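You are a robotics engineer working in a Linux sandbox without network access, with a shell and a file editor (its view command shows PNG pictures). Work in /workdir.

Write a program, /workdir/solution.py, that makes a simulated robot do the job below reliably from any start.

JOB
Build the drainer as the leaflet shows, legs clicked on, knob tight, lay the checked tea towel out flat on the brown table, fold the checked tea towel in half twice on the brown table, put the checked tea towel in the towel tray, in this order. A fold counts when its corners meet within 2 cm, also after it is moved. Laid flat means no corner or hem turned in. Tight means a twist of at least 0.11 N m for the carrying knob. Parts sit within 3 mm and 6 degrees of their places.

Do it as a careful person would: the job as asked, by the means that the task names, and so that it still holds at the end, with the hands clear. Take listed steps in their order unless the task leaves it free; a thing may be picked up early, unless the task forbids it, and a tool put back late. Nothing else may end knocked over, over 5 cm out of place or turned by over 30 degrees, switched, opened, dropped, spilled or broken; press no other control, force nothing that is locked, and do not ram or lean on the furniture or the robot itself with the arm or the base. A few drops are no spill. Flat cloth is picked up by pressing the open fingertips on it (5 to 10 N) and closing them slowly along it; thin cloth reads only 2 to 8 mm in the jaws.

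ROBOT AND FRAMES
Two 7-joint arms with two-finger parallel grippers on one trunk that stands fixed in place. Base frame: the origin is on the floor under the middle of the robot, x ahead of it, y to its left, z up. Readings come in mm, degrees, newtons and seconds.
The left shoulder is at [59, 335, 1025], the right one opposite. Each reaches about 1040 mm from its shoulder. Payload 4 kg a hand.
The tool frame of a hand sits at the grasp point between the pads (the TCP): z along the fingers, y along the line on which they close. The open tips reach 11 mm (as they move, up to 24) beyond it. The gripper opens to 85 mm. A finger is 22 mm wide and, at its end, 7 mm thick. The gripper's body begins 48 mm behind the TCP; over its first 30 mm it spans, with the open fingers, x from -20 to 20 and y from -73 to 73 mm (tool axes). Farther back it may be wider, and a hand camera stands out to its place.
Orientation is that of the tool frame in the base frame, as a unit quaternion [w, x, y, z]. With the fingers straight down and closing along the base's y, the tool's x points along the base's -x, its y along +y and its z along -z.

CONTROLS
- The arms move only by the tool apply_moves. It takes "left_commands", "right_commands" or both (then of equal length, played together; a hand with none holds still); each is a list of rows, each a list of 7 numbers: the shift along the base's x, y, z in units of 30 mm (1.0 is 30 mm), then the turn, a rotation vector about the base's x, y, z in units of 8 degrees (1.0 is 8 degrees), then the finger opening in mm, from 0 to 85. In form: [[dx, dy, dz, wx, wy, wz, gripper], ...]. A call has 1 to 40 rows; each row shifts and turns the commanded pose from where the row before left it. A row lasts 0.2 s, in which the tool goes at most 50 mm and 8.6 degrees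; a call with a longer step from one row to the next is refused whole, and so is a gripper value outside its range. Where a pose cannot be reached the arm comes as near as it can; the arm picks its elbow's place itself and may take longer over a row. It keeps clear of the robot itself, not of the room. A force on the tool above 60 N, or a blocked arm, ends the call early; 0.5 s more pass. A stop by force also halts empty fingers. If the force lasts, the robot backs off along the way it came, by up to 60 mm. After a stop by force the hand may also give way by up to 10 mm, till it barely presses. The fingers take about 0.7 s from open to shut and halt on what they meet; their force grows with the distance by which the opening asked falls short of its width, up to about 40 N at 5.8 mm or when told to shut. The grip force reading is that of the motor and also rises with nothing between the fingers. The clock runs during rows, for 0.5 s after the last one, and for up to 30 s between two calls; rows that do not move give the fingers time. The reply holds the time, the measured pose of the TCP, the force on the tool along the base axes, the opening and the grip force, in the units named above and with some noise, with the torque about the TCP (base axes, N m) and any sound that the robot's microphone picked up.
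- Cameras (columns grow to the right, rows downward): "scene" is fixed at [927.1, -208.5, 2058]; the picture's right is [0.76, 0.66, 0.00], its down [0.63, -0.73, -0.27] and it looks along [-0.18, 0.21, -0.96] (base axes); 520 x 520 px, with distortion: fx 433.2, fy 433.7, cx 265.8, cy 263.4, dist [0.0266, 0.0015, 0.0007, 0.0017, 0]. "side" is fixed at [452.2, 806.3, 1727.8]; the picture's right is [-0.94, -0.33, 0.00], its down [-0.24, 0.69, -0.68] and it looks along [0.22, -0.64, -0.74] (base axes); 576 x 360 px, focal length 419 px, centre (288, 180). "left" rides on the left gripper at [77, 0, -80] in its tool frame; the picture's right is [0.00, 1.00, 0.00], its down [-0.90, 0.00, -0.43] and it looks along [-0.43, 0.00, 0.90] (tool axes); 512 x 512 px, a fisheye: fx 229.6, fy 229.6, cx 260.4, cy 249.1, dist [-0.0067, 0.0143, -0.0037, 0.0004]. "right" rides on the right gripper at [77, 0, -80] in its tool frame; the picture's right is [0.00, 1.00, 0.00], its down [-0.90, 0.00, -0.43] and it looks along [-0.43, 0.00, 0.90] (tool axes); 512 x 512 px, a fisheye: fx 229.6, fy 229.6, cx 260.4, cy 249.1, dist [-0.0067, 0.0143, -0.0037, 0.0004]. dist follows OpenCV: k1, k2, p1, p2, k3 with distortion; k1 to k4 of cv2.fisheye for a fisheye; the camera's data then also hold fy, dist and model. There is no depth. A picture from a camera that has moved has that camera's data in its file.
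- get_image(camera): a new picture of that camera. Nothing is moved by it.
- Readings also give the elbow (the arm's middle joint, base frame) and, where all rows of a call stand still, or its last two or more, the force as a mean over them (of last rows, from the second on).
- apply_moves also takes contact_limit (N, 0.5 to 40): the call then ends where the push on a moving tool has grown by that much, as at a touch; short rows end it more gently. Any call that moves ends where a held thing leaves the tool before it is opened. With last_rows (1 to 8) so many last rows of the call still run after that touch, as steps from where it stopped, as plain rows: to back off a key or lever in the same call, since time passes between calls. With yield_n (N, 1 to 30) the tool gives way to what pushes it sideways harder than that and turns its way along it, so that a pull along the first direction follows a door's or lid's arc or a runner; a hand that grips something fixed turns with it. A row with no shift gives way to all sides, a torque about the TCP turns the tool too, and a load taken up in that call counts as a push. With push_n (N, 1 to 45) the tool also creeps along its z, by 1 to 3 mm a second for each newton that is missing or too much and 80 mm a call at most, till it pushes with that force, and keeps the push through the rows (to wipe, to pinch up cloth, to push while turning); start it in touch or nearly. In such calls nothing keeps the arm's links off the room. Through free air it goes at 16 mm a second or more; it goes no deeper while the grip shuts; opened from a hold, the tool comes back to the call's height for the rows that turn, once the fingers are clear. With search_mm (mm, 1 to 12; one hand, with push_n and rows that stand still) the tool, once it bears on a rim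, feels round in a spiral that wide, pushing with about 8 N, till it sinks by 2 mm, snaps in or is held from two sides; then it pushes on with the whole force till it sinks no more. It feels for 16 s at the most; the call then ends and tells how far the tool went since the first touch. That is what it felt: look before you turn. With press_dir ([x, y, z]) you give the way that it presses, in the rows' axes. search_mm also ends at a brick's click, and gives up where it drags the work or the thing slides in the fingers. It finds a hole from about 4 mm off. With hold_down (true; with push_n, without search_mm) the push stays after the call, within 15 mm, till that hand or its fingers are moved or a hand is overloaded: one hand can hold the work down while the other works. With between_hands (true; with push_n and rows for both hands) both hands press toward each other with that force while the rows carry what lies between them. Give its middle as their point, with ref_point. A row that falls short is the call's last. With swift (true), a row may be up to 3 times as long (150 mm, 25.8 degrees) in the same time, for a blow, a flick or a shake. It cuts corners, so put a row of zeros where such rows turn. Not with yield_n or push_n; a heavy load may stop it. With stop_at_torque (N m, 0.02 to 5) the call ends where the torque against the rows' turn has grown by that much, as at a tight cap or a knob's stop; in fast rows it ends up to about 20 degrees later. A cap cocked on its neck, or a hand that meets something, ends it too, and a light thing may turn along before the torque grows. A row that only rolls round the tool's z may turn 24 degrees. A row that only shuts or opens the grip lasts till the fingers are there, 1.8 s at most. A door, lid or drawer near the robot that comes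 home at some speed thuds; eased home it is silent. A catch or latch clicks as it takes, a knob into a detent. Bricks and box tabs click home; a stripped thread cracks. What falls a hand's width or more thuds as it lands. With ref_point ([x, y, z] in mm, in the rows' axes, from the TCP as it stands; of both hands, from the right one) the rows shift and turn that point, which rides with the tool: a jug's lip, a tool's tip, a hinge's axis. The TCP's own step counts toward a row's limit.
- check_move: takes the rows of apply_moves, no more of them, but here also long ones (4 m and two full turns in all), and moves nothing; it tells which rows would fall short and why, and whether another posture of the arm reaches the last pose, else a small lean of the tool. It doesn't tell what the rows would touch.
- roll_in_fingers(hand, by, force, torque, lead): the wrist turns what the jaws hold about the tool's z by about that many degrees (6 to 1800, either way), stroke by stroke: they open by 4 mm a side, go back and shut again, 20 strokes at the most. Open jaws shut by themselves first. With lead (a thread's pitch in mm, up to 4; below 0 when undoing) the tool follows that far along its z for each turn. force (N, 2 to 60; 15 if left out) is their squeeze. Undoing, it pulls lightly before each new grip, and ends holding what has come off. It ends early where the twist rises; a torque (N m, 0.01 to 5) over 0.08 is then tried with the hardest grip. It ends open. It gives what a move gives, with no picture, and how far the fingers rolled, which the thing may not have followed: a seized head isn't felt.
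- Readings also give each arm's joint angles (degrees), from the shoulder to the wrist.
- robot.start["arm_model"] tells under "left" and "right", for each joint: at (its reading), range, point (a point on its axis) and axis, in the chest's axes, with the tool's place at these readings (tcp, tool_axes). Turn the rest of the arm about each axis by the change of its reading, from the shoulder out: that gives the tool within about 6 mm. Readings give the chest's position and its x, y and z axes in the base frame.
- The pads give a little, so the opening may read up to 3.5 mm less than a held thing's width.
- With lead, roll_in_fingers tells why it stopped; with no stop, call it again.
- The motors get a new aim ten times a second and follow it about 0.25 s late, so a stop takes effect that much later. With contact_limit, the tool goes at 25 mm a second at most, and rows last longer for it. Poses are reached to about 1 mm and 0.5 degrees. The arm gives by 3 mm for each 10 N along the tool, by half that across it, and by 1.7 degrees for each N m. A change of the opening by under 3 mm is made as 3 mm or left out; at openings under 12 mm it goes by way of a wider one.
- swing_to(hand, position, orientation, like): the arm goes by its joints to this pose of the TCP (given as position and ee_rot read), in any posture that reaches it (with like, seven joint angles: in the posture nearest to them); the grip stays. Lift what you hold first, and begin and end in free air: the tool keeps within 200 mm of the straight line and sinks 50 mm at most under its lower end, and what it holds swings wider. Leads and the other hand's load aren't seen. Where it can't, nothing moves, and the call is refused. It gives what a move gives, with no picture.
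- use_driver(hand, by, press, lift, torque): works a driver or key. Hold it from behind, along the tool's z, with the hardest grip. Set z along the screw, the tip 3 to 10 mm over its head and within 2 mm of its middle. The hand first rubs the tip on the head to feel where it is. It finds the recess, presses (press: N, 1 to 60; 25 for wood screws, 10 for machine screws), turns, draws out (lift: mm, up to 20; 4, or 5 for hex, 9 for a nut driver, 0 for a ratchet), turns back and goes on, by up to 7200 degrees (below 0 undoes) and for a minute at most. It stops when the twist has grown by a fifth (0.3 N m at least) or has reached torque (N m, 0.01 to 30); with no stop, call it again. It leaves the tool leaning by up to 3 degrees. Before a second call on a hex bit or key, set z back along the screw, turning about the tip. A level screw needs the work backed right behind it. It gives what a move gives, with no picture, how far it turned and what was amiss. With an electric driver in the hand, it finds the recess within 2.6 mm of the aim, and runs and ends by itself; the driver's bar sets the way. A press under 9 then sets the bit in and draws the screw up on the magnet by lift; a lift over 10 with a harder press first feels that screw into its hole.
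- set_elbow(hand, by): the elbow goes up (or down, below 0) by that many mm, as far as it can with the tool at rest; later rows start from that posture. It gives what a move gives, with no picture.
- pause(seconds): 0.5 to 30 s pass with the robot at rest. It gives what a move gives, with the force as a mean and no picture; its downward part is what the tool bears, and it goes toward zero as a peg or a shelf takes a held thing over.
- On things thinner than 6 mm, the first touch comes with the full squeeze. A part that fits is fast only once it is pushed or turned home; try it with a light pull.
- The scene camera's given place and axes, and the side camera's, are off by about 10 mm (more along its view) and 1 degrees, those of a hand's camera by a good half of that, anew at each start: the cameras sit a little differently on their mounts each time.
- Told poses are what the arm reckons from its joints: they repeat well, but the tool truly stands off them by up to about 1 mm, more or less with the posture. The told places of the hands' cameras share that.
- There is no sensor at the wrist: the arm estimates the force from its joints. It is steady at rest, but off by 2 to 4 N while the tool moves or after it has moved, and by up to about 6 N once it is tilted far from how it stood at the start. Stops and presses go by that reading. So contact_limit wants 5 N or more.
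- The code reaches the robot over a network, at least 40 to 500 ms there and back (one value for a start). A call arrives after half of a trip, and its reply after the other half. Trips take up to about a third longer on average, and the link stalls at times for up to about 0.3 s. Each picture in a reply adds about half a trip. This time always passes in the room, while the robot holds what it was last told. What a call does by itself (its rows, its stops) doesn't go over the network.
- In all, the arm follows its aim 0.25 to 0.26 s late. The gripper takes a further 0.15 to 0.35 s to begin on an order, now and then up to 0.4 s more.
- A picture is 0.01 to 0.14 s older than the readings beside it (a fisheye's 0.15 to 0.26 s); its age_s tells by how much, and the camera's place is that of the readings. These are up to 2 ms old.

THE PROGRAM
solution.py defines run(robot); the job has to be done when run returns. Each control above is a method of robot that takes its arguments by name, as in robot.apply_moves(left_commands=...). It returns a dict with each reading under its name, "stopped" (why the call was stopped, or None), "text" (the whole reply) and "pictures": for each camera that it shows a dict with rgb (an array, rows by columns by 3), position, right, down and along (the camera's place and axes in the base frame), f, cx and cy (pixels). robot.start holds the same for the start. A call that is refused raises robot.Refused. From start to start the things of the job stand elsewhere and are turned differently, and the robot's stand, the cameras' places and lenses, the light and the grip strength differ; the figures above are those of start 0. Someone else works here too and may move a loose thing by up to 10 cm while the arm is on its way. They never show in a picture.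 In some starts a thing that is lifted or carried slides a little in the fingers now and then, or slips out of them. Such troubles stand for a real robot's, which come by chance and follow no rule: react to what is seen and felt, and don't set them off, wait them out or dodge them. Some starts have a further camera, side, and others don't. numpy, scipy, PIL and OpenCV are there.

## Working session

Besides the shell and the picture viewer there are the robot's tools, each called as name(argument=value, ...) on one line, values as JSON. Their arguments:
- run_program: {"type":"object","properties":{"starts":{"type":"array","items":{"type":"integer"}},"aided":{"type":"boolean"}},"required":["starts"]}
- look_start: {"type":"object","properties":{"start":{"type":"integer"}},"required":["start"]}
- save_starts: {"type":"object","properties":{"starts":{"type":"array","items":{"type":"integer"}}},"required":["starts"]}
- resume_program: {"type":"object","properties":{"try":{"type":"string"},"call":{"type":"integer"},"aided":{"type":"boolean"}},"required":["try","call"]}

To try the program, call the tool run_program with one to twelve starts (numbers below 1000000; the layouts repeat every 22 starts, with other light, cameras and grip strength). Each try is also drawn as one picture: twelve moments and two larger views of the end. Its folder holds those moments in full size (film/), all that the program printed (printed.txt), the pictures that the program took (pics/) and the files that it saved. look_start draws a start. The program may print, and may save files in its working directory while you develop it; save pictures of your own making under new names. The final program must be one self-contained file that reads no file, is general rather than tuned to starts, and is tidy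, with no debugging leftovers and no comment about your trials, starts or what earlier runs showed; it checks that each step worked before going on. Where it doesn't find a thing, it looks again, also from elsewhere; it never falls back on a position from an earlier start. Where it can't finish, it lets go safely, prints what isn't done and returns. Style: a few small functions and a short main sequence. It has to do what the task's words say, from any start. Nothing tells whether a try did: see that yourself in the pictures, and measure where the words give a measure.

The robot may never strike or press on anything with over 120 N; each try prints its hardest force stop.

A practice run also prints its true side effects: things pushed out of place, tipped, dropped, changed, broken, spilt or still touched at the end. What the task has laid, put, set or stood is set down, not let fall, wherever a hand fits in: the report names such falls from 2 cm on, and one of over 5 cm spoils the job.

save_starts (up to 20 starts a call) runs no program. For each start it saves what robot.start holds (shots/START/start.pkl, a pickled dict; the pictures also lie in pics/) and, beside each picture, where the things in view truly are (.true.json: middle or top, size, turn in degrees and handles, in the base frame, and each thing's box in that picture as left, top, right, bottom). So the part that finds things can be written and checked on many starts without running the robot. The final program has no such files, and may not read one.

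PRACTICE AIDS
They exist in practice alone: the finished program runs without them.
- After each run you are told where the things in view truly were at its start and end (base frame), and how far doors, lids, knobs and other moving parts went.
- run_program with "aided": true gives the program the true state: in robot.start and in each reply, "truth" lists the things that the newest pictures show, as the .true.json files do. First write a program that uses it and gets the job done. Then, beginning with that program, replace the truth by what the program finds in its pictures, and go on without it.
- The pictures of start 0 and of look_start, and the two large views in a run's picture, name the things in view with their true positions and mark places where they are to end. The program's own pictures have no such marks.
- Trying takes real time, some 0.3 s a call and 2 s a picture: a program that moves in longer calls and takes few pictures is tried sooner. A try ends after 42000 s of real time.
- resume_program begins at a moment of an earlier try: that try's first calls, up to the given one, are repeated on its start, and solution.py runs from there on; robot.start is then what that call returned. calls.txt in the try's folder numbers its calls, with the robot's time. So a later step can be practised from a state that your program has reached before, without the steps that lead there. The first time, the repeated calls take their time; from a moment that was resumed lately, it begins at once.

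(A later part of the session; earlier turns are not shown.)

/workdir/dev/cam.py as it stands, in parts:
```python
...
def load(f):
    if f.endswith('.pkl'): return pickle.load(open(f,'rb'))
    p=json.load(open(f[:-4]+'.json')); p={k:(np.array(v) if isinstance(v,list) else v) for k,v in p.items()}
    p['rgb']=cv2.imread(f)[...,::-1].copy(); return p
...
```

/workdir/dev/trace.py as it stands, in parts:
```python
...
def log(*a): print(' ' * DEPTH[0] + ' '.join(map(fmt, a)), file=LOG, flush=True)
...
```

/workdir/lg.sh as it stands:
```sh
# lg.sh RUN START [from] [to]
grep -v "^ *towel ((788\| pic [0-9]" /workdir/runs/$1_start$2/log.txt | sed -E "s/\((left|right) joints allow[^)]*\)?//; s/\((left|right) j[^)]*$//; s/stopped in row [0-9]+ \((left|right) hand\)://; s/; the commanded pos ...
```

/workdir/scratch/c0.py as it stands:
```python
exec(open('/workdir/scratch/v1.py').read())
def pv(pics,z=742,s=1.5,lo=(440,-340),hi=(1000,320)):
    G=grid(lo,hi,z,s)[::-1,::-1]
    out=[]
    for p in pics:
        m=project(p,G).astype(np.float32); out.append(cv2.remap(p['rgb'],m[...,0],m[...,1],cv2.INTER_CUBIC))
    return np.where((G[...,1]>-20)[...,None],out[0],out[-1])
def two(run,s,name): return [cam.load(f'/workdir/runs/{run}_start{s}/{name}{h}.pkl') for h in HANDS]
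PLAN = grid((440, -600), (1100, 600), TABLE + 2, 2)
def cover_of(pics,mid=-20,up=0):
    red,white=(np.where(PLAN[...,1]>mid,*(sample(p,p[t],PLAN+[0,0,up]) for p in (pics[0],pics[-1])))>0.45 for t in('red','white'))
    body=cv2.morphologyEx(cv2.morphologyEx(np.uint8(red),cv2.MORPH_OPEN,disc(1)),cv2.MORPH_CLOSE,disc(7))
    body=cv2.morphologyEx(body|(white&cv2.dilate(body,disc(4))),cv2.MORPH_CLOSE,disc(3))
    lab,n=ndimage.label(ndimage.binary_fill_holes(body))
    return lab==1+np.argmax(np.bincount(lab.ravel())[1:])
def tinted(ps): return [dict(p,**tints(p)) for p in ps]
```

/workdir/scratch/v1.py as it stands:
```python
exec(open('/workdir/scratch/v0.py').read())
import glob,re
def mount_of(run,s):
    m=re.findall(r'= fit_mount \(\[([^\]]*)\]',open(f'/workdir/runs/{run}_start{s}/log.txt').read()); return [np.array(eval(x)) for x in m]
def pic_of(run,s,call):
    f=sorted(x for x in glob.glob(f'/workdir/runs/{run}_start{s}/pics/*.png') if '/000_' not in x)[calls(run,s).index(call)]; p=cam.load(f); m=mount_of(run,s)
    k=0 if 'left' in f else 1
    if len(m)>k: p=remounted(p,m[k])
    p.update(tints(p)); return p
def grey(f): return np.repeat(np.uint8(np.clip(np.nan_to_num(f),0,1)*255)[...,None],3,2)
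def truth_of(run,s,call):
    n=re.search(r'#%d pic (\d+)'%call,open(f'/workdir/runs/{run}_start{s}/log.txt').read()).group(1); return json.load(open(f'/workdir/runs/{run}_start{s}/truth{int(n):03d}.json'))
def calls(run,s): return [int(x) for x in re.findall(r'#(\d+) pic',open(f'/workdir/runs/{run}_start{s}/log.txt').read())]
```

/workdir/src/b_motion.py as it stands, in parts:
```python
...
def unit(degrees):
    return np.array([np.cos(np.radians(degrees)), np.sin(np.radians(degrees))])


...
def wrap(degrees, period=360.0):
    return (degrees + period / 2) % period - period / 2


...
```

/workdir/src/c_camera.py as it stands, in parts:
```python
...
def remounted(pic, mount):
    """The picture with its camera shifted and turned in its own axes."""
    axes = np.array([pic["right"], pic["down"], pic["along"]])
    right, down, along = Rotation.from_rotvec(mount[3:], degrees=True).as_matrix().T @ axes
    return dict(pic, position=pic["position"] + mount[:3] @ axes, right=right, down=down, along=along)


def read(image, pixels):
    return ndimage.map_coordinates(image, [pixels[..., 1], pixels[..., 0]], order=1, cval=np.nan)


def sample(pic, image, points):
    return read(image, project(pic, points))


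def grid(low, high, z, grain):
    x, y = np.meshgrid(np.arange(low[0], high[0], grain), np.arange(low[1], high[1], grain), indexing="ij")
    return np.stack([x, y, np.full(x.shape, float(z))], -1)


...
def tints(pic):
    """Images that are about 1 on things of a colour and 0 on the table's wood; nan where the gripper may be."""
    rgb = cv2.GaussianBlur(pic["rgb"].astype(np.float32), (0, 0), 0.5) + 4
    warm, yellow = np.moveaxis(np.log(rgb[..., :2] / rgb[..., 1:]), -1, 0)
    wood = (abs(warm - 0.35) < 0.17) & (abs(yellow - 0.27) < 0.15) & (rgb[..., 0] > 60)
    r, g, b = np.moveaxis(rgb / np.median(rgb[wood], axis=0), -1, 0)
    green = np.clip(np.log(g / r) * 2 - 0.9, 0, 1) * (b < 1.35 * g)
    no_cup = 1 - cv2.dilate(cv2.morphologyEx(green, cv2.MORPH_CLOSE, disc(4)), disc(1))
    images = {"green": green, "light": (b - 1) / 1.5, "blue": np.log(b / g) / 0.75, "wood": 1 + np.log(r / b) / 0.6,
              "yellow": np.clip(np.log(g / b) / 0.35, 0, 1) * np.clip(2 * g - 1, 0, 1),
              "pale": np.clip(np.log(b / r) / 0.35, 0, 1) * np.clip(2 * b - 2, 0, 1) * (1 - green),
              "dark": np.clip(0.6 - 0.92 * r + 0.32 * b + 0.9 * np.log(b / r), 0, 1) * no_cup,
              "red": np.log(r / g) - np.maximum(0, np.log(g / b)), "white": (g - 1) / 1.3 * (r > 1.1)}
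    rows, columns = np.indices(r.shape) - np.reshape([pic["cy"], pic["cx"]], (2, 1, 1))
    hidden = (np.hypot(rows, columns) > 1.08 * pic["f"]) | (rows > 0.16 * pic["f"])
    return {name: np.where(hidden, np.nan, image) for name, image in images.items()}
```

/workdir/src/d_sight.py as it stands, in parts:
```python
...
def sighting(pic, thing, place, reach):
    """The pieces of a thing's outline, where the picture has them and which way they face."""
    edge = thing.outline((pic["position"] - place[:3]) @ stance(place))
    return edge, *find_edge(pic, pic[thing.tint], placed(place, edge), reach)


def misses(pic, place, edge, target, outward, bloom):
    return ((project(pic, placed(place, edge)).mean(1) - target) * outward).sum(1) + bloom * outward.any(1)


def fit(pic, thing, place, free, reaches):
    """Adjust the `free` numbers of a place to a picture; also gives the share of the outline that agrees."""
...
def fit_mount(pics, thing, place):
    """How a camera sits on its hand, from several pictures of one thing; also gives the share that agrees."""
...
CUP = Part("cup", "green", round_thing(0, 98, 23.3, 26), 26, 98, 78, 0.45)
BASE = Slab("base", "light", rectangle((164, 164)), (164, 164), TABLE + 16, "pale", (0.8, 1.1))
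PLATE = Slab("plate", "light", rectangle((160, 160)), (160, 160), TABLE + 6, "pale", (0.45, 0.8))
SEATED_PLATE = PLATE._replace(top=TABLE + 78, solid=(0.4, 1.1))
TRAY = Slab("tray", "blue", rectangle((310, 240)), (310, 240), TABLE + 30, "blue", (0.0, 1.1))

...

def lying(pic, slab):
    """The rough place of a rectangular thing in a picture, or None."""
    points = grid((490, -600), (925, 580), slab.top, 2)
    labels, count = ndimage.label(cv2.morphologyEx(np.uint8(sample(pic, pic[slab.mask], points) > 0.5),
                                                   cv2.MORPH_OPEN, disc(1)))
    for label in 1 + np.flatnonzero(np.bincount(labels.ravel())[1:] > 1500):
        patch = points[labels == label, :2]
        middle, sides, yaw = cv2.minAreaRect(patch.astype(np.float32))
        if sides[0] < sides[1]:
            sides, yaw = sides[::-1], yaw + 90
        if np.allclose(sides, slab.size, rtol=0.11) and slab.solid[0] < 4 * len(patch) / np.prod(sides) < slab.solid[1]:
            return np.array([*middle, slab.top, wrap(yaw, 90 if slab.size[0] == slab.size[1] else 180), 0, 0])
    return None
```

View /workdir/v/m.png

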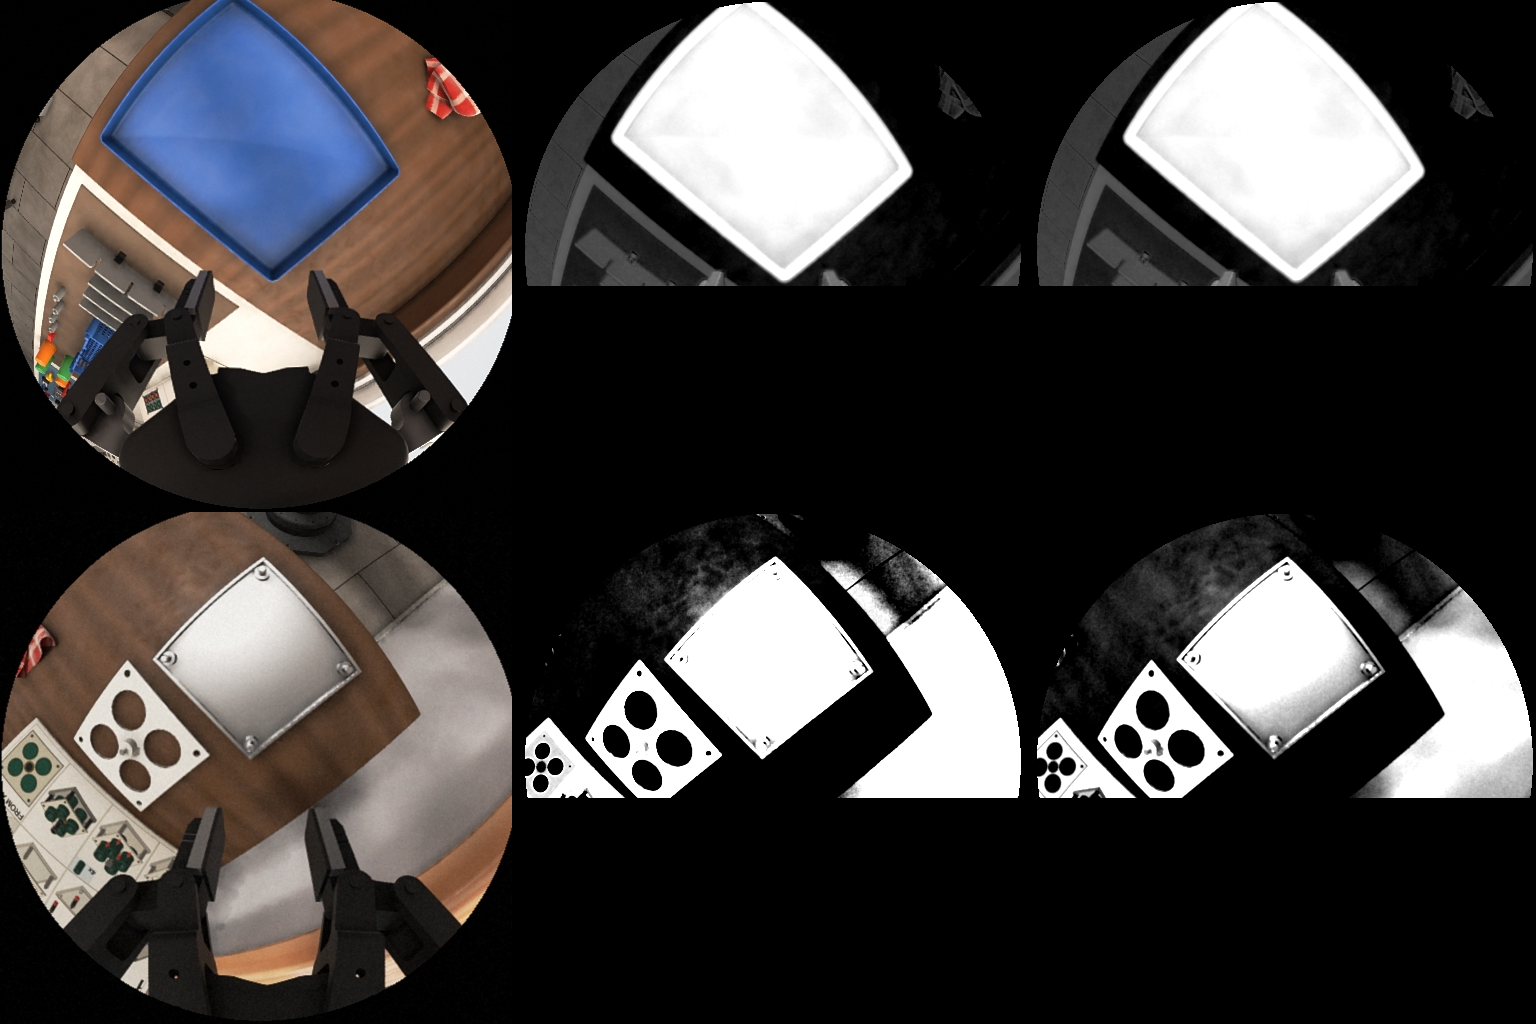

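```bash
cd /workdir/scratch && cat > a1.py <<'E'
exec(open('/workdir/scratch/c0.py').read())
for call in calls('021',132)[7:]:
    p=pic_of('021',132,call)
    pl=lying(p,TRAY); print(call,pl)
    if pl is not None:
        r=fit(p,TRAY,pl,[0,1,3],(8,4,2)); print(r)
        r=fit(p,TRAY,pl,[0,1,2,3],(8,4,2)); print(r)
        e=sighting(p,TRAY,r[0],8); print(np.round(misses(p,pl,*e,0),1))
print([t for t in truth_of('021',132,33) if 'tray' in t['name']])
E
python3 a1.py
```

```text
30 [ 693. -419.  770.    0.    0.    0.]
(array([ 6.93251104e+02, -4.17753466e+02,  7.70000000e+02,  1.12498178e-01,
        0.00000000e+00,  0.00000000e+00]), np.float64(0.6375))
(array([ 6.95636906e+02, -4.25362593e+02,  7.36998722e+02, -2.20285504e-01,
        0.00000000e+00,  0.00000000e+00]), np.float64(0.8125))
[0.  0.  0.  0.  0.  0.  0.  0.  0.  5.2 4.7 6.  5.6 5.6 4.6 5.6 4.9 5.4
 5.6 5.9 2.5 2.3 2.6 2.4 2.5 2.5 2.3 2.4 2.7 2.2 2.5 2.5 2.5 2.5 2.5 2.4
 2.4 2.1 2.3 2.5 5.3 5.  5.2 5.1 5.  5.  4.6 4.5 4.4 4.1 4.2 4.1 4.  3.9
 3.8 3.7 3.6 3.4 3.3 3.4 4.1 3.4 3.6 3.6 3.  3.5 3.9 3.9 3.3 3.5 3.4 6.3
 7.2 0.  0.  0.  0.  0.  0.  0. ]
33 [ 695.99987793 -421.99993896  770.            0.            0.
    0.        ]
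(array([ 6.96188146e+02, -4.21990862e+02,  7.70000000e+02,  1.62668524e-01,
        0.00000000e+00,  0.00000000e+00]), np.float64(0.0))
(array([ 6.96860467e+02, -4.22266913e+02,  7.49185198e+02, -1.08034291e-01,
        0.00000000e+00,  0.00000000e+00]), np.float64(0.9))
[0.  7.6 6.4 7.8 6.3 6.9 6.4 7.  7.8 8.1 7.1 7.1 7.9 7.1 7.1 7.1 6.8 7.
 7.2 7.2 5.6 5.5 5.7 5.8 5.9 5.8 6.2 6.  6.1 6.1 6.2 6.2 6.2 6.2 6.2 6.1
 6.1 0.  0.  0.  0.  0.  0.  0.  0.  8.6 8.3 8.3 8.3 8.2 8.2 7.8 7.8 7.7
 7.3 7.2 7.1 6.9 6.8 6.7 6.2 6.3 6.3 6.3 6.3 6.  6.3 6.2 6.2 6.1 6.  5.9
 5.8 5.9 5.8 5.6 5.8 5.9 5.9 0. ]
36 None
39 None
42 None
45 [ 696. -427.  770.    0.    0.    0.]
(array([ 6.96797661e+02, -4.26041630e+02,  7.70000000e+02,  2.71029650e-02,
        0.00000000e+00,  0.00000000e+00]), np.float64(0.5625))
(array([ 6.98299318e+02, -4.23581227e+02,  7.51189364e+02, -1.69864384e-01,
        0.00000000e+00,  0.00000000e+00]), np.float64(0.8625))
[5.5 5.3 4.  4.8 5.5 4.  4.3 4.5 5.  4.8 5.  5.5 4.5 4.2 4.4 4.6 4.3 4.3
 4.3 5.7 3.2 3.2 3.3 3.1 3.4 3.4 3.2 3.2 3.5 3.3 3.3 3.3 3.5 3.3 3.3 0.
 0.  0.  0.  0.  0.  0.  0.  0.  0.  0.  0.  6.3 6.2 6.  6.  6.2 6.1 6.1
 6.  6.  5.7 5.8 5.5 5.4 5.5 5.4 5.4 5.4 5.3 5.3 5.2 4.9 4.8 4.5 4.6 4.8
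 4.4 4.3 4.2 4.1 4.3 4.4 4.3 4.9]
48 [ 696. -423.  770.    0.    0.    0.]
(array([ 6.96457492e+02, -4.22494316e+02,  7.70000000e+02,  1.33122855e-01,
        0.00000000e+00,  0.00000000e+00]), np.float64(0.0))
(array([ 6.97281047e+02, -4.22280182e+02,  7.52176734e+02, -6.58883144e-02,
        0.00000000e+00,  0.00000000e+00]), np.float64(0.825))
[7.5 7.5 6.1 6.4 6.7 6.5 6.6 7.9 6.6 7.9 6.9 6.7 7.  6.7 6.7 6.7 6.7 6.9
 6.9 7.3 5.4 5.5 5.3 5.5 5.6 5.7 5.8 5.9 5.9 6.  5.8 6.1 6.1 6.1 5.8 5.8
 0.  0.  0.  0.  0.  0.  0.  0.  0.  0.  0.  0.  8.8 8.7 8.4 8.4 8.3 8.2
 7.9 7.8 7.4 7.6 7.2 7.3 7.  7.3 6.8 7.1 6.8 6.8 6.8 7.  7.  6.9 6.8 6.5
 6.4 6.8 6.4 6.  6.1 6.2 5.8 6.2]
51 [ 686.99987793 -415.99993896  770.            0.            0.
    0.        ]
(array([ 6.91176788e+02, -4.16831510e+02,  7.70000000e+02, -1.04439671e-01,
        0.00000000e+00,  0.00000000e+00]), np.float64(0.5625))
(array([ 6.93819384e+02, -4.25182819e+02,  7.50886869e+02, -2.92663668e-01,
        0.00000000e+00,  0.00000000e+00]), np.float64(0.4666666666666667))
[0.  0.  0.  0.  0.  0.  0.  0.  0.  0.  0.  0.  0.  0.  0.  0.  0.  0.
 0.  0.  6.3 6.2 6.2 6.1 6.3 5.9 5.8 5.7 5.6 5.3 5.4 5.3 5.2 5.1 5.  5.2
 4.8 4.7 4.6 4.7 3.4 2.3 2.3 2.7 2.2 0.  0.  0.  0.  0.  0.  0.  0.  0.
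 0.  0.  0.  0.  0.  0. ]
54 [ 696.         -421.99993896  770.            0.            0.
    0.        ]
(array([ 6.95978798e+02, -4.21574274e+02,  7.70000000e+02,  1.54220150e-01,
        0.00000000e+00,  0.00000000e+00]), np.float64(0.0))
(array([ 6.96743633e+02, -4.22077700e+02,  7.47815536e+02, -1.24885353e-01,
        0.00000000e+00,  0.00000000e+00]), np.float64(0.9375))
[0.  0.  7.1 7.1 6.7 6.5 8.1 7.6 7.7 7.5 7.7 6.8 7.3 7.  7.3 7.  7.  7.2
 7.1 7.3 5.2 5.1 5.2 5.4 5.5 5.6 5.5 5.6 5.9 5.7 5.8 6.1 6.1 5.8 6.  5.7
 5.7 5.6 0.  0.  0.  0.  0.  8.1 8.3 8.3 8.1 8.  8.  7.9 7.6 7.5 7.2 7.3
 7.  6.8 6.7 6.6 6.4 6.3 6.4 6.4 6.5 6.7 6.5 6.2 6.4 6.4 6.3 6.2 6.1 6.
 6.1 5.8 6.1 6.  5.6 5.6 0.  0. ]
57 None
[]
```

```bash
cd /workdir && sh lg.sh 020 100 | cut -c1-220 | head -70; python3 -c "
import json;print(json.load(open('runs/020_start100/truth003.json')))" | cut -c1-1500; du -sh runs; df -h . | tail -1
```

```text
#1 2s r [499.1,-480.4,1023.5] w 85.10 F [0.2,-0.2,0.6]
> calibrate  left base
 > locate  left base {heading:-135.00}
  #2 4s l [695.3,384.8,1008.4] w 85.10 F [0.2,0.2,-1]
  = lying [621.6,348.8,756,0.9]
  = fit base [621.6,348.8,756,0.9] ([621.7,349.2,756,1],1.00)
 < locate [621.7,349.2,756,1]
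 #5 8s l [714.5,442.7,893.6] w 85.10 F [0.1,0.4,-0.3]
 #8 14s l [605.7,365.1,1004.2] w 85.10 F [-0.2,0.1,-0.2]
 #11 21s l [713.6,256.4,1004.2] w 85.10 F [0.7,-0.2,-0.2]
 #14 26s l [528.7,256.4,893.9] w 85.10 F [0.5,0.7,0.2]
 = fit_mount ([-0.3,-3,13.6,0.2,0.6,0],0.93)
< calibrate [621.7,349.2,756,1]
> click_leg_on  [621.7,349.2,756,1] (68,68,0)
 > put_on  leg base [621.7,349.2,756,1] (68,68,0) 12 45
  > pick_up  leg [621.7,349.2,756,1]
   > find_part  leg [621.7,349.2,756,1]
    #17 31s l [547.1,192.2,957.7] w 85.10 F [0.4,1,0.6]
    = standing ((cup,[720.4,102.4]),(cup,[658.8,211.1]),(cup,[626.3,49.2]),(knob,[553.6,19]),(leg,[533,178.9]),(leg,[593.3,147.8]),(leg,[688.4,-0.4]))
    #20 35s l [459.7,203.9,938.6] w 85.10 F [-0.5,0.6,-0.3]
    = standing ((cup,[657.8,210.9]),(knob,[553,18.3]),(leg,[533,179.1]),(leg,[593.7,147.6]),(leg,[571,60.9]))
   < find_part ([533,179.1,740,0],<92>)
   = grasp_pose [533,179.1,776,171.8,0,-0]
   #23 39s l [533.1,179.2,860.1] w 31.70 F [-0.2,-0.3,1.3]
   = fit leg [533,179.1,740,0] ([531.4,179,740,0],0.77) 0.39
   #26 43s l [533,179.8,799.7] w 31.70 F [0.5,0.4,0.2]
   #27 45s l [533.2,179.7,800.7] w 16.10 F [0.6,0.5,0.5]
   #28 47s l [533.2,179.5,910.2] w 16.10 F [-0.9,0.6,0.4]
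  < pick_up <92>
  > locate  left base [621.7,349.2,756,1] 951.00 -28.98
   #29 49s l [555.1,386.9,974.8] w 16.10 F [0.9,-0.3,0.3]
   = lying [622.3,348.6,756,1.1]
   = fit base [622.3,348.6,756,1.1] ([622.4,351.9,756,1.3],1.00)
  < locate [622.4,351.9,756,1.3]
  #32 53s l [690.2,422.1,838.5] w 16.10 F [-0.3,-0.8,-0.3]
  #33 55s l [689.4,421.3,826.9] w 16.10 F [-0.3,-1.4,1.1] {contact_limit:7}  TOUCH's line
  = lower 10.90
  #34 60s l [688.5,421.6,816.1] w 16.10 F [0,-0.7,3.4] {push_n:45,search_mm:4}  it sank and bears again, or is held from two sides
 #35 62s l [689.3,422.1,815.4] w 32.30 F [-0.3,-1.6,0.6]
 #36 63s l [689.1,422,873.8] w 32.30 F [-0.1,0.3,-0.9]
> click_leg_on  [622.4,351.9,756,1.3] (68,-68,0)
 > put_on  leg base [622.4,351.9,756,1.3] (68,-68,0) 12 45
  > pick_up  leg [622.4,351.9,756,1.3]
   > find_part  leg [622.4,351.9,756,1.3]
    #37 65s l [546,190.8,959.1] w 32.30 F [1.1,0.2,0.9]
    = standing ((cup,[720.8,102.3]),(cup,[658.9,211.3]),(cup,[626.3,49.3]),(knob,[553.6,18.6]),(leg,[593.2,147.4]),(leg,[688.5,-1]),(leg,[693.3,438.6]),(leg,[570.3,59.9]))
    #40 69s l [520.6,172.9,939.3] w 32.30 F [1.1,-1.1,1.3]
    = standing ((cup,[658.9,211.3]),(cup,[626.1,48.9]),(knob,[553.7,19.2]),(leg,[593.3,147.7]),(leg,[570.3,60.8]))
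   < find_part ([593.3,147.7,740,0],<92>)
   = grasp_pose [593.3,147.7,776,170.7,0,-0]
   #43 73s l [593.6,147.9,860] w 32.30 F [-0.3,0.7,0.6]
   = fit leg [593.3,147.7,740,0] ([592.3,147.6,740,0],0.87) 0.59
   #46 77s l [593.4,147.9,800.3] w 32.30 F [1,-1.4,0.7]
   #47 78s l [593.7,147.8,800.2] w 16.10 F [0.8,-1.3,0.7]
   #48 80s l [593.4,148.2,910.2] w 16.10 F [0.8,0,-2.4]
  < pick_up <92>
  > locate  left base [622.4,351.9,756,1.3] 951.00 -28.75
   #49 82s l [555,389,974.5] w 16.10 F [-0.1]
   = lying [622.2,347.4,756,0.9]
   = fit base [622.2,347.4,756,0.9] ([622.2,351.6,756,1.3],0.97)
  < locate [622.2,351.6,756,1.3]
  #52 87s l [692,285.1,838.2] w 16.10 F [0.3,-0.5,1]
  #53 89s l [692,284.9,825.4] w 16.10 F [0.1,1,0.3] {contact_limit:7}  TOUCH's line
  = lower 9.40
  #54 94s l [691.8,284.9,815.5] w 16.10 F [-1.8,1.9,4.1] {push_n:45,search_mm:4}  it sank and bears again, or is held from two sides
 #55 96s l [691.6,284.9,815.4] w 32.30 F [0.3,0.3,1.1]
 #56 97s l [692.2,285,873.7] w 32.30 F [0.5,0.6,0.5]
> click_leg_on  [622.2,351.6,756,1.3] (-68,68,0)
 > put_on  leg base [622.2,351.6,756,1.3] (-68,68,0) 12 45
  > pick_up  leg [622.2,351.6,756,1.3]
[{'name': 'drainer base', 'centre': [621.0, 352.0, 754.0], 'size': [164.0, 164.0, 28.0], 'yaw': -89.0, 'tilt': 0, 'foot_top_z': [740.0, 768.0]}, {'name': 'hole plate', 'centre': [807.0, 352.0, 755.0], 'size': [160.0, 160.0, 31.0], 'yaw': -84.0, 'tilt': 0, 'foot_top_z': [740.0, 771.0]}, {'name': 'cutlery cup', 'centre': [720.0, 103.0, 789.0], 'size': [52.0, 52.0, 98.0], 'yaw': -55.0, 'tilt': 0, 'foot_top_z': [740.0, 838.0]}, {'name': 'cutlery cup', 'centre': [658.0, 212.0, 789.0], 'size': [52.0, 52.0, 98.0], 'yaw': -84.0, 'tilt': 0, 'foot_top_z': [740.0, 838.0]}, {'name': 'cutlery cup', 'centre': [717.0, -66.0, 789.0], 'size':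 [52.0, 52.0, 98.0], 'yaw': -104.0, 'tilt': 0, 'foot_top_z': [740.0, 838.0]}, {'name': 'cutlery cup', 'centre': [625.0, 50.0, 789.0], 'size': [52.0, 52.0, 98.0], 'yaw': -80.0, 'tilt': 0, 'foot_top_z': [740.0, 838.0]}, {'name': 'marker ring', 'centre': [630.0, -129.0, 744.0], 'size': [34.0, 34.0, 9.0], 'yaw': -56.0, 'tilt': 0, 'foot_top_z': [740.0, 749.0]}, {'name': 'drainer leg', 'centre': [592.0, 149.0, 773.0], 'size': [16.0, 16.0, 66.0], 'yaw': -93.0, 'tilt': 0, 'foot_top_z': [740.0, 806.0]}, {'name': 'drainer leg', 'centre': [532.0, 180.0, 773.0], 'size': [16.0, 16.0, 66.0], 'yaw': -97.0, 'tilt': 0, 'foot_top_z': [740.0, 806.0]}, {'name': 'drainer leg', 'centre': [685.0, 6.0, 773.0], 'size': [16.0, 16.0, 66.0], 'yaw': -93.0, 'tilt': 0, 'foot_top_z': [740.0, 806.0]}, {'name': 'drainer leg', 'centre': [570.0, 63.0, 773.0], 'size': [16.0, 16.0, 66.0], 'ya
1.6G	runs
/dev/vda        252G  3.1G   79G   4% /
```

```bash
cd /workdir && python3 - <<'E'
import re
p='src/c_camera.py'; s=open(p).read()
s=s.replace('"blue": np.log(b / g) / 0.75,','"blue": np.minimum(1, np.log(b / g) / 0.7),')
open(p,'w').write(s)
p='src/d_sight.py'; s=open(p).read()
i=s.index('def lying(')
s=s[:i]+'''def lying(pic, slab):
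    """The rough place of a rectangular thing in a picture, or None."""
    points = grid(pic["position"][:2] - 390, pic["position"][:2] + 390, slab.top, 3)
    image = np.float32(np.nan_to_num(np.clip(sample(pic, pic[slab.mask], points), 0, 1) - 0.5))
    span = 3 * (np.linalg.norm(slab.size) // 6 + 5)
    offsets = grid((-span, -span), (span + 1, span + 1), 0, 3)[..., :2]
    candidates = []
    for yaw in np.arange(-0.5, 0.5, 1 / 45) * (90 if slab.size[0] == slab.size[1] else 180):
        local = np.abs(offsets @ np.c_[unit(yaw), unit(yaw + 90)])
        beyond, holes = (local - np.divide(slab.size, 2)).max(-1), np.linalg.norm(local - 34, axis=-1) < 20
        inside, outside = abs(beyond + 9) < 5, abs(beyond - 9) < 5
        kernel = inside / inside.sum() - outside / outside.sum() + slab.solid * holes / holes.sum()
        scores = cv2.filter2D(image, -1, np.float32(kernel), borderType=cv2.BORDER_CONSTANT) * (points[..., 0] < 880)
        candidates.append((scores.max() - abs(slab.solid) / 2, *points.reshape(-1, 3)[scores.argmax()], yaw, 0, 0))
    score, *place = max(candidates)
    lying.score = score
    return np.array(place) if score > 0.5 else None
'''
s=s.replace('"pale", (0.8, 1.1))','"pale", 0.6)').replace('"pale", (0.45, 0.8))','"pale", -0.6)').replace('solid=(0.4, 1.1)','solid=0').replace('"blue", (0.0, 1.1))','"blue", 0)')
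open(p,'w').write(s)
E
cat > scratch/a2.py <<'E'
exec(open('/workdir/scratch/c0.py').read())
import sys
SL={'base':BASE,'plate':PLATE,'tray':TRAY}
def cases(run,s):
    cur=None;last=None
    for l in open(f'/workdir/runs/{run}_start{s}/log.txt'):
        if m:=re.search(r'> locate +\w+ (\w+) (\S*)',l):
            cur=SL[m[1]]
            if m[1]=='plate' and ',818' in m[2]: cur=SEATED_PLATE
        if m:=re.search(r'#(\d+) pic',l): last=int(m[1])
        if '= lying' in l and cur: yield last,cur,l.split('lying')[1].strip()
for s in range(int(sys.argv[1]),int(sys.argv[2])):
    out=[]
    for n,(call,slab,old) in enumerate(cases('020',s)):
        p=pic_of('020',s,call); T=truth_of('020',s,call)
        t=[x for x in T if x['name']=={'base':'drainer base','plate':'hole plate','tray':'towel tray'}[slab.name] and 'centre' in x]
        c=np.array(t[0]['centre'][:2]) if t else np.array([695,-420]) if slab is TRAY else np.array([9999,9999])
        d=np.linalg.norm(c-p['position'][:2])
        r=[]
        for mask in ('pale','light'):
            t0=time.time(); pl=lying(p,slab._replace(mask=mask) if slab is not TRAY else slab); dt=time.time()-t0
            e=-1 if pl is None else np.linalg.norm(pl[:2]-c)
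            r.append('%.2f/%d'%(lying.score,e))
        out.append('%s%d d%d %s%s'%(slab.name[0].upper() if slab.top>800 else slab.name[0],call,d,' '.join(r),'*' if old=='None' else ''))
    print(s,'%.2f'%dt,' | '.join(out))
E
cd scratch; (python3 a2.py 100 106 > /tmp/o1 & python3 a2.py 106 112 > /tmp/o2; wait; cat /tmp/o1 /tmp/o2)
```

```text
100 0.24 b4 d30 0.97/2 0.93/2 | b31 d1 0.94/2 0.90/2 | b51 d0 0.90/2 0.86/3 | b87 d2 0.87/2 0.82/2 | b111 d5 0.83/3 0.79/1 | b119 d1 0.79/2 0.75/2 | p122 d171 0.76/2 0.76/2 | p125 d6 0.94/3 0.90/3 | P141 d1 0.84/5 0.84/5 | P175 d1 0.84/4 0.84/5 | P194 d1 0.94/1 0.92/1 | P220 d3 0.87/1 0.85/1 | P255 d1 0.88/2 0.85/2 | P274 d2 0.89/2 0.86/2 | P323 d4 0.87/2 0.84/2 | t330 d108 0.76/1 0.76/1 | t333 d12 0.82/2 0.82/2
101 0.16 b4 d50 1.00/2 0.92/2 | b7 d4 0.98/3 0.88/1 | b34 d12 0.99/3 0.87/2 | b54 d7 0.95/4 0.83/4 | b74 d7 0.92/3 0.79/3 | b110 d7 0.89/3 0.74/3 | b118 d7 0.85/3 0.72/3 | p121 d181 0.91/5 0.90/6 | p124 d3 0.97/1 0.96/1 | P140 d8 0.96/4 0.93/4 | P174 d7 0.96/3 0.93/3 | P193 d7 0.97/4 0.95/4 | P219 d6 0.90/2 0.89/2 | P238 d8 0.91/2 0.88/2 | P273 d7 0.90/2 0.88/2
102 0.18 b4 d45 0.98/3 0.77/3 | b7 d5 0.93/3 0.81/3 | b34 d15 0.95/1 0.82/4 | b54 d7 0.92/3 0.77/3 | b74 d7 0.88/1 0.71/5 | b94 d6 0.84/3 0.68/4 | b102 d7 0.77/0 0.65/3 | p105 d174 0.88/2 0.88/2 | p108 d3 0.96/2 0.94/2 | P124 d6 0.77/2 0.82/2* | P127 d6 0.91/2 0.93/2* | P130 d52 0.79/4 0.84/4* | P133 d178 0.50/9 0.51/7 | P136 d22 0.77/1 0.83/1* | P139 d239 0.67/4 0.76/4* | P142 d286 0.32/-1 0.24/-1* | P145 d136 0.91/2 0.93/2 | P148 d6 0.77/3 0.82/3* | P151 d79 0.93/2 0.94/2 | P154 d6 0.77/3 0.82/3* | P157 d429 0.54/703 0.57/706*
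103 0.24 b4 d78 0.96/2 0.64/4 | b7 d4 0.91/2 0.78/5 | b34 d15 0.96/3 0.80/3 | b54 d8 0.92/2 0.74/4 | b74 d8 0.88/2 0.69/4 | b94 d8 0.84/2 0.66/5 | b102 d8 0.79/4 0.62/3 | p105 d168 0.83/2 0.82/2 | p108 d5 0.96/2 0.93/2 | P124 d8 0.86/3 0.86/3* | P127 d8 0.95/1 0.93/1 | P145 d7 0.86/3 0.86/3* | P148 d8 0.95/0 0.93/0 | P183 d8 0.92/1 0.91/1 | P225 d8 0.88/3 0.86/3 | P244 d8 0.91/1 0.88/3 | P279 d8 0.91/2 0.88/3 | P359 d9 0.88/3 0.78/3 | t366 d100 0.74/1 0.74/1 | t369 d9 0.82/0 0.82/0
104 0.17 b4 d84 0.94/4 0.50/-1 | b7 d1 0.95/4 0.71/2 | b37 d12 0.95/2 0.69/2 | b57 d7 0.92/2 0.69/4 | b77 d7 0.89/5 0.65/5 | b112 d6 0.86/2 0.63/6 | b120 d6 0.81/5 0.54/1 | p123 d186 0.72/4 0.70/2 | p126 d12 0.97/2 0.94/3 | P142 d8 0.91/3 0.90/3* | P145 d8 0.94/0 0.92/0
105 0.24 b4 d23 0.99/4 0.84/2 | b31 d17 0.98/2 0.84/1 | b51 d6 0.94/2 0.81/1 | b71 d7 0.89/1 0.76/1 | b91 d7 0.87/3 0.71/1 | b99 d7 0.82/1 0.66/1 | p102 d180 0.76/3 0.75/5 | p105 d11 0.97/2 0.96/1 | P121 d7 0.88/2 0.90/1* | P124 d7 0.93/2 0.94/2 | P139 d8 0.90/4 0.92/1* | P142 d8 0.94/1 0.94/1 | P161 d7 0.93/3 0.94/1 | P187 d10 0.88/2 0.87/2* | P190 d9 0.96/3 0.96/2 | P209 d6 0.87/4 0.86/4 | P216 d4 0.85/3 0.84/3 | P223 d7 0.83/4 0.83/3* | P226 d7 0.94/4 0.92/4 | P260 d7 0.86/3 0.85/3 | P295 d7 0.86/4 0.85/4 | P333 d10 0.88/3 0.82/3 | t340 d107 0.74/0 0.74/0 | t343 d12 0.83/0 0.83/0
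106 0.23 b4 d37 0.94/0 0.77/4 | b31 d10 0.85/2 0.77/6* | b34 d10 0.96/1 0.82/5 | b54 d8 0.83/1 0.75/3 | b74 d8 0.79/2 0.71/5 | b110 d8 0.75/2 0.68/5 | b118 d8 0.68/2 0.63/5* | b121 d7 0.81/2 0.67/4 | p124 d186 0.67/2 0.67/3* | p127 d70 0.97/2 0.95/3 | p130 d8 0.94/1 0.91/3 | P146 d9 0.78/4 0.83/4* | P149 d8 0.90/4 0.90/0 | P180 d8 0.79/4 0.83/0* | P183 d8 0.91/1 0.90/1 | P202 d8 0.86/3 0.88/0 | P244 d6 0.85/4 0.84/4 | P263 d8 0.85/1 0.83/1 | P282 d8 0.86/2 0.83/2 | P320 d6 0.84/4 0.76/4 | t327 d101 0.73/1 0.73/1 | t330 d13 0.80/1 0.80/1
107 0.16 b4 d77 0.98/1 0.66/1 | b7 d1 0.94/1 0.77/3 | b34 d11 0.97/2 0.76/2 | b54 d6 0.93/1 0.76/2 | b74 d7 0.89/2 0.70/4 | b113 d6 0.85/2 0.67/5 | b122 d8 0.80/2 0.65/2 | p125 d188 0.64/4 0.63/4* | p128 d61 0.98/2 0.96/2 | p131 d9 0.96/1 0.94/1 | P147 d5 0.79/5 0.83/2* | P150 d6 0.91/4 0.92/2* | P153 d71 0.81/4 0.84/4* | P156 d175 0.49/-1 0.50/-1 | P159 d20 0.83/1 0.85/1* | P162 d268 0.47/-1 0.54/8* | P165 d307 0.31/-1 0.23/-1* | P168 d102 0.94/0 0.94/0 | P171 d11 0.79/3 0.83/3* | P174 d113 0.96/3 0.96/3 | P177 d4 0.80/5 0.84/2* | P180 d459 0.55/738 0.50/-1*
108 0.17 b4 d98 0.98/2 0.75/3 | b7 d4 0.95/4 0.80/5 | b34 d3 0.93/3 0.82/5 | b54 d4 0.89/3 0.79/5 | b74 d3 0.87/5 0.75/5 | b95 d7 0.84/4 0.72/3 | b104 d5 0.78/1 0.67/5 | p107 d179 0.71/7 0.70/4 | p110 d12 0.96/2 0.92/1 | P126 d4 0.82/3 0.86/2* | P129 d3 0.87/3 0.88/0* | P132 d86 0.78/3 0.85/0* | P135 d183 0.47/-1 0.44/-1* | P138 d281 0.43/-1 0.37/-1* | P141 d321 0.40/-1 0.23/-1* | P144 d98 0.87/3 0.89/3* | P147 d120 0.91/5 0.92/2 | P150 d0 0.83/0 0.87/0* | P153 d471 0.46/-1 0.43/-1*
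109 0.17 b4 d86 0.98/1 0.77/1 | b7 d4 0.94/1 0.81/1 | b34 d2 0.96/3 0.79/5 | b54 d0 0.93/5 0.75/3 | b74 d2 0.89/5 0.71/5 | b110 d1 0.85/5 0.67/5 | b118 d1 0.80/1 0.65/1 | p121 d181 0.80/6 0.76/6 | p124 d6 0.95/0 0.89/0 | P140 d2 0.84/0 0.88/0* | P143 d2 0.93/0 0.94/0* | P146 d84 0.84/1 0.85/1* | P149 d182 0.49/-1 0.48/-1 | P152 d16 0.83/1 0.87/1* | P155 d281 0.48/-1 0.57/2* | P158 d318 0.32/-1 0.26/-1* | P161 d94 0.95/1 0.94/1 | P164 d0 0.83/3 0.88/3* | P167 d123 0.92/0 0.93/0 | P170 d2 0.84/1 0.88/1* | P173 d471 0.53/749 0.57/755*
110 0.16 b4 d41 0.97/2 0.88/2 | b7 d1 0.93/4 0.86/6 | b34 d2 0.90/2 0.86/2 | b54 d4 0.86/4 0.82/6 | b74 d2 0.82/3 0.78/3 | b94 d3 0.79/2 0.75/2 | b102 d3 0.74/3 0.70/3 | p105 d172 0.84/6 0.83/5 | p108 d3 0.95/3 0.92/0 | P124 d3 0.80/4 0.86/3* | P127 d3 0.84/3 0.89/3* | P130 d43 0.80/5 0.86/3* | P133 d168 0.54/14 0.54/5* | P136 d231 0.44/-1 0.49/-1* | P139 d278 0.44/-1 0.24/-1* | P142 d139 0.67/2 0.76/0* | P145 d76 0.94/3 0.94/3 | P148 d3 0.80/3 0.86/3* | P151 d421 0.44/-1 0.41/-1*
111 0.22 b4 d59 0.98/2 0.71/2 | b7 d4 0.92/2 0.80/4 | b34 d6 0.94/0 0.80/2 | b54 d3 0.92/2 0.76/3 | b74 d4 0.88/2 0.70/2 | b110 d5 0.84/2 0.66/2 | b118 d5 0.77/2 0.64/5 | p121 d172 0.83/4 0.81/4 | p124 d6 0.96/0 0.92/2 | P140 d4 0.92/2 0.89/2 | P177 d4 0.91/3 0.88/4 | P196 d4 0.94/1 0.91/2 | P249 d7 0.88/0 0.85/4 | P268 d4 0.88/2 0.84/4 | P287 d3 0.89/0 0.85/4 | P325 d5 0.88/4 0.78/4 | t332 d105 0.71/0 0.71/0 | t335 d5 0.76/1 0.76/1
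```

```bash
cd /workdir && sed -i 's/    lying.score = score\n//; s/if score > 0.5 else None/if score > 0.58 else None/' src/d_sight.py && sed -i '/lying.score/d' src/d_sight.py && cat > scratch/a3.py <<'E'
exec(open('/workdir/scratch/a2.py').read().split('for s in range(int')[0])
for s in range(int(sys.argv[1]),int(sys.argv[2])):
    out=[]
    for n,(call,slab,old) in enumerate(cases('020',s)):
        if slab not in (SEATED_PLATE,TRAY): continue
        p=pic_of('020',s,call); T=truth_of('020',s,call)
        t=[x for x in T if x['name']=={'base':'drainer base','plate':'hole plate','tray':'towel tray'}[slab.name] and 'centre' in x]
        c=np.array(t[0]['centre'][:2]) if t else np.array([695,-420]) if slab is TRAY else np.array([9999,9999])
        d=np.linalg.norm(c-p['position'][:2])
        if d>40: continue
        pl,sh=fit(p,slab,lying(p,slab),[0,1,3],(8,4,2))
        out.append('%s%d %.2f (%.1f,%.1f,%.1f)'%(slab.name[0],call,sh,*(pl[:2]-c),wrap(pl[3]-(t[0]['yaw'] if t else 0),90)))
    print(s,' | '.join(out))
E
cd scratch; (python3 a3.py 100 106 > /tmp/o1 & python3 a3.py 106 112 > /tmp/o2; wait; cat /tmp/o1 /tmp/o2)
cat > a4.py <<'E'
exec(open('/workdir/scratch/c0.py').read())
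# tray calibration in run 021 with the clipped tint
for s in (133,135,136,137,138,145,146,147,148,151):
    fs=sorted(x for x in glob.glob(f'/workdir/runs/021_start{s}/pics/*_right.png') if '/000_' not in x)
    ps=[cam.load(f) for f in fs[:7]]
    k=[i for i,p in enumerate(ps) if p['position'][1]<-300]
    ps=[dict(p,**tints(p)) for p in ps]
    pl=fit(ps[1],TRAY,lying(ps[1],TRAY),[0,1,3],(8,4,2))
    m=fit_mount(ps[2:6],TRAY,pl[0])
    old=re.search(r'< lay_of_the_land (.*)',open(f'/workdir/runs/021_start{s}/log.txt').read())[1]
    q=remounted(ps[1],m[0]); print(s,np.round(pl[0][[0,1,3]],1),'%.2f'%pl[1],np.round(m[0],1),'%.2f'%m[1],np.round(fit(q,TRAY,pl[0],[0,1,3],(8,4,2))[0][[0,1,3]],1),old)
E
python3 a4.py
```

```text
100 p141 1.00 (1.2,-1.3,0.5) | p175 1.00 (1.1,-1.0,0.5) | p194 1.00 (0.6,-0.9,0.5) | p220 0.93 (1.0,-0.8,-0.1) | p255 0.91 (0.6,-0.9,-0.1) | p274 0.90 (0.5,-1.0,-0.1) | p323 0.90 (1.0,-0.6,-0.2) | t333 0.84 (-0.1,0.1,0.2)
101 p140 1.00 (-0.6,-1.7,0.1) | p174 1.00 (-0.9,-1.7,0.1) | p193 1.00 (-1.4,-2.1,0.1) | p219 0.95 (-0.6,-1.3,0.2) | p238 0.91 (-1.1,-1.7,0.2) | p273 0.90 (-1.0,-1.6,0.2)
102 p124 1.00 (0.0,0.6,-0.4) | p127 1.00 (0.2,0.6,-0.4) | p136 1.00 (-0.1,0.5,-0.3) | p148 1.00 (-0.0,0.6,-0.3) | p154 1.00 (0.1,0.6,-0.4)
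103 p124 1.00 (0.0,1.0,-0.6) | p127 1.00 (-0.0,0.5,-0.6) | p145 1.00 (0.0,0.8,-0.6) | p148 1.00 (-0.0,0.8,-0.6) | p183 1.00 (0.2,0.8,-0.6) | p225 0.91 (-0.2,0.9,-0.1) | p244 0.95 (0.1,1.3,-0.3) | p279 0.93 (0.1,1.2,-0.4) | p359 0.94 (0.1,1.1,-0.3) | t369 0.86 (0.6,0.1,-0.1)
104 p142 1.00 (0.3,-0.8,-0.5) | p145 1.00 (0.3,-0.8,-0.5)
105 p121 1.00 (0.2,-1.2,-0.3) | p124 1.00 (0.4,-1.5,-0.3) | p139 1.00 (0.3,-1.3,-0.3) | p142 1.00 (0.7,-1.5,-0.3) | p161 1.00 (0.4,-1.3,-0.3) | p187 0.93 (1.0,-0.8,0.2) | p190 0.99 (1.4,-0.6,0.1) | p209 0.91 (0.5,-1.6,-0.2) | p216 0.93 (0.5,-1.8,0.3) | p223 0.90 (0.9,-1.5,0.0) | p226 0.95 (0.7,-1.9,0.0) | p260 0.90 (0.3,-1.7,0.0) | p295 0.93 (0.5,-1.6,-0.0) | p333 0.91 (0.7,-1.4,-0.1) | t343 0.85 (1.0,-0.6,0.0)
106 p146 1.00 (-0.3,1.3,0.1) | p149 1.00 (-0.1,1.1,0.0) | p180 1.00 (-0.3,1.4,0.1) | p183 1.00 (-0.2,1.2,0.0) | p202 1.00 (-0.3,1.1,0.0) | p244 0.93 (-0.2,1.0,0.5) | p263 0.89 (0.3,1.2,0.5) | p282 0.91 (0.4,1.1,0.5) | p320 0.91 (-0.2,1.3,0.5) | t330 0.84 (0.5,1.4,0.1)
107 p147 1.00 (1.3,0.7,-0.7) | p150 1.00 (1.3,0.6,-0.6) | p159 1.00 (1.4,0.5,-0.6) | p171 1.00 (1.4,0.6,-0.7) | p177 1.00 (1.3,0.5,-0.7)
108 p126 1.00 (-0.9,-0.1,-0.5) | p129 1.00 (-1.3,-0.2,-0.6) | p150 1.00 (-1.0,0.1,-0.6)
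109 p140 1.00 (-0.9,-0.3,-0.2) | p143 1.00 (-0.8,0.3,-0.3) | p152 1.00 (-0.9,-0.4,-0.2) | p164 1.00 (-0.8,-0.1,-0.2) | p170 1.00 (-1.0,-0.1,-0.2)
110 p124 1.00 (-0.1,-1.6,-0.9) | p127 1.00 (-0.2,-2.0,-0.8) | p148 1.00 (-0.0,-1.5,-0.8)
111 p140 1.00 (-0.3,1.3,-0.2) | p177 1.00 (-0.2,1.0,-0.2) | p196 1.00 (-0.1,1.4,-0.2) | p249 0.90 (0.5,0.8,0.2) | p268 0.91 (0.2,1.2,0.2) | p287 0.93 (-0.1,1.2,0.3) | p325 0.93 (0.5,0.8,0.2) | t335 0.80 (0.3,0.5,0.2)
133 [ 6.980e+02 -4.214e+02 -1.000e-01] 0.84 [ 2.6 -1.8 -6.  -0.2 -0.2 -0.7] 0.70 [ 6.950e+02 -4.191e+02  4.000e-01] L(495.1,-1.1,[698.0,-421.3,770.0,-0.1,0.0,0.0])
135 [ 6.977e+02 -4.185e+02 -6.000e-01] 0.85 [-2.7 -3.4  5.4 -0.   0.  -0.5] 0.65 [ 695. -421.   -0.] L(495.1,-7.4,[697.7,-418.4,770.0,-0.6,0.0,0.0])
136 [ 6.908e+02 -4.194e+02  1.000e-01] 0.85 [ 4.4  1.5 -2.  -0.4 -0.1 -0.4] 0.68 [ 6.945e+02 -4.195e+02  3.000e-01] L(495.3,-24.6,[690.7,-419.4,770.0,0.1,0.0,0.0])
137 [ 6.900e+02 -4.124e+02  5.000e-01] 0.86 [ 1.5  3.9  4.9 -0.5 -0.7  0.1] 0.67 [ 6.945e+02 -4.194e+02  1.000e-01] L(494.7,-1.6,[690.0,-412.5,770.0,0.5,0.0,0.0])
138 [ 6.977e+02 -4.223e+02 -2.000e-01] 0.86 [ 0.3 -6.3  1.7 -0.4  0.1 -0.4] 0.67 [ 6.958e+02 -4.209e+02  2.000e-01] L(496.5,-1.7,[697.6,-422.2,770.0,-0.2,0.0,0.0])
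145 [ 695.9 -426.3    0. ] 0.84 [ 2.4 -4.3 -6.2 -0.2  0.4  0. ] 0.70 [ 6.952e+02 -4.193e+02  1.000e-01] L(496.7,-8.5,[695.9,-426.2,770.0,0.0,0.0,0.0])
146 [ 6.987e+02 -4.205e+02  4.000e-01] 0.85 [-1.1  1.4 -9.6 -0.1 -0.1 -0. ] 0.70 [ 6.955e+02 -4.199e+02  3.000e-01] L(494.4,-14.1,[698.7,-420.5,770.0,0.4,0.0,0.0])
147 [ 694.1 -423.2    0. ] 0.86 [ 4.   0.5 -2.2  0.4 -0.  -0.2] 0.70 [ 6.944e+02 -4.192e+02  2.000e-01] L(494.6,-2.8,[694.0,-423.1,770.0,0.1,0.0,0.0])
148 [ 6.982e+02 -4.184e+02  3.000e-01] 0.85 [ -3.2   0.9 -10.6  -0.3   0.1  -0.1] 0.70 [ 6.942e+02 -4.186e+02  3.000e-01] L(494.1,2.8,[698.0,-418.3,770.0,0.4,0.0,0.0])
151 [ 6.925e+02 -4.239e+02 -4.000e-01] 0.85 [ 1.3 -1.  -0.1  0.2  0.9 -0.3] 0.69 [ 6.949e+02 -4.188e+02  3.000e-01] L(495.7,-2.9,[692.4,-423.9,770.0,-0.4,0.0,0.0])
```

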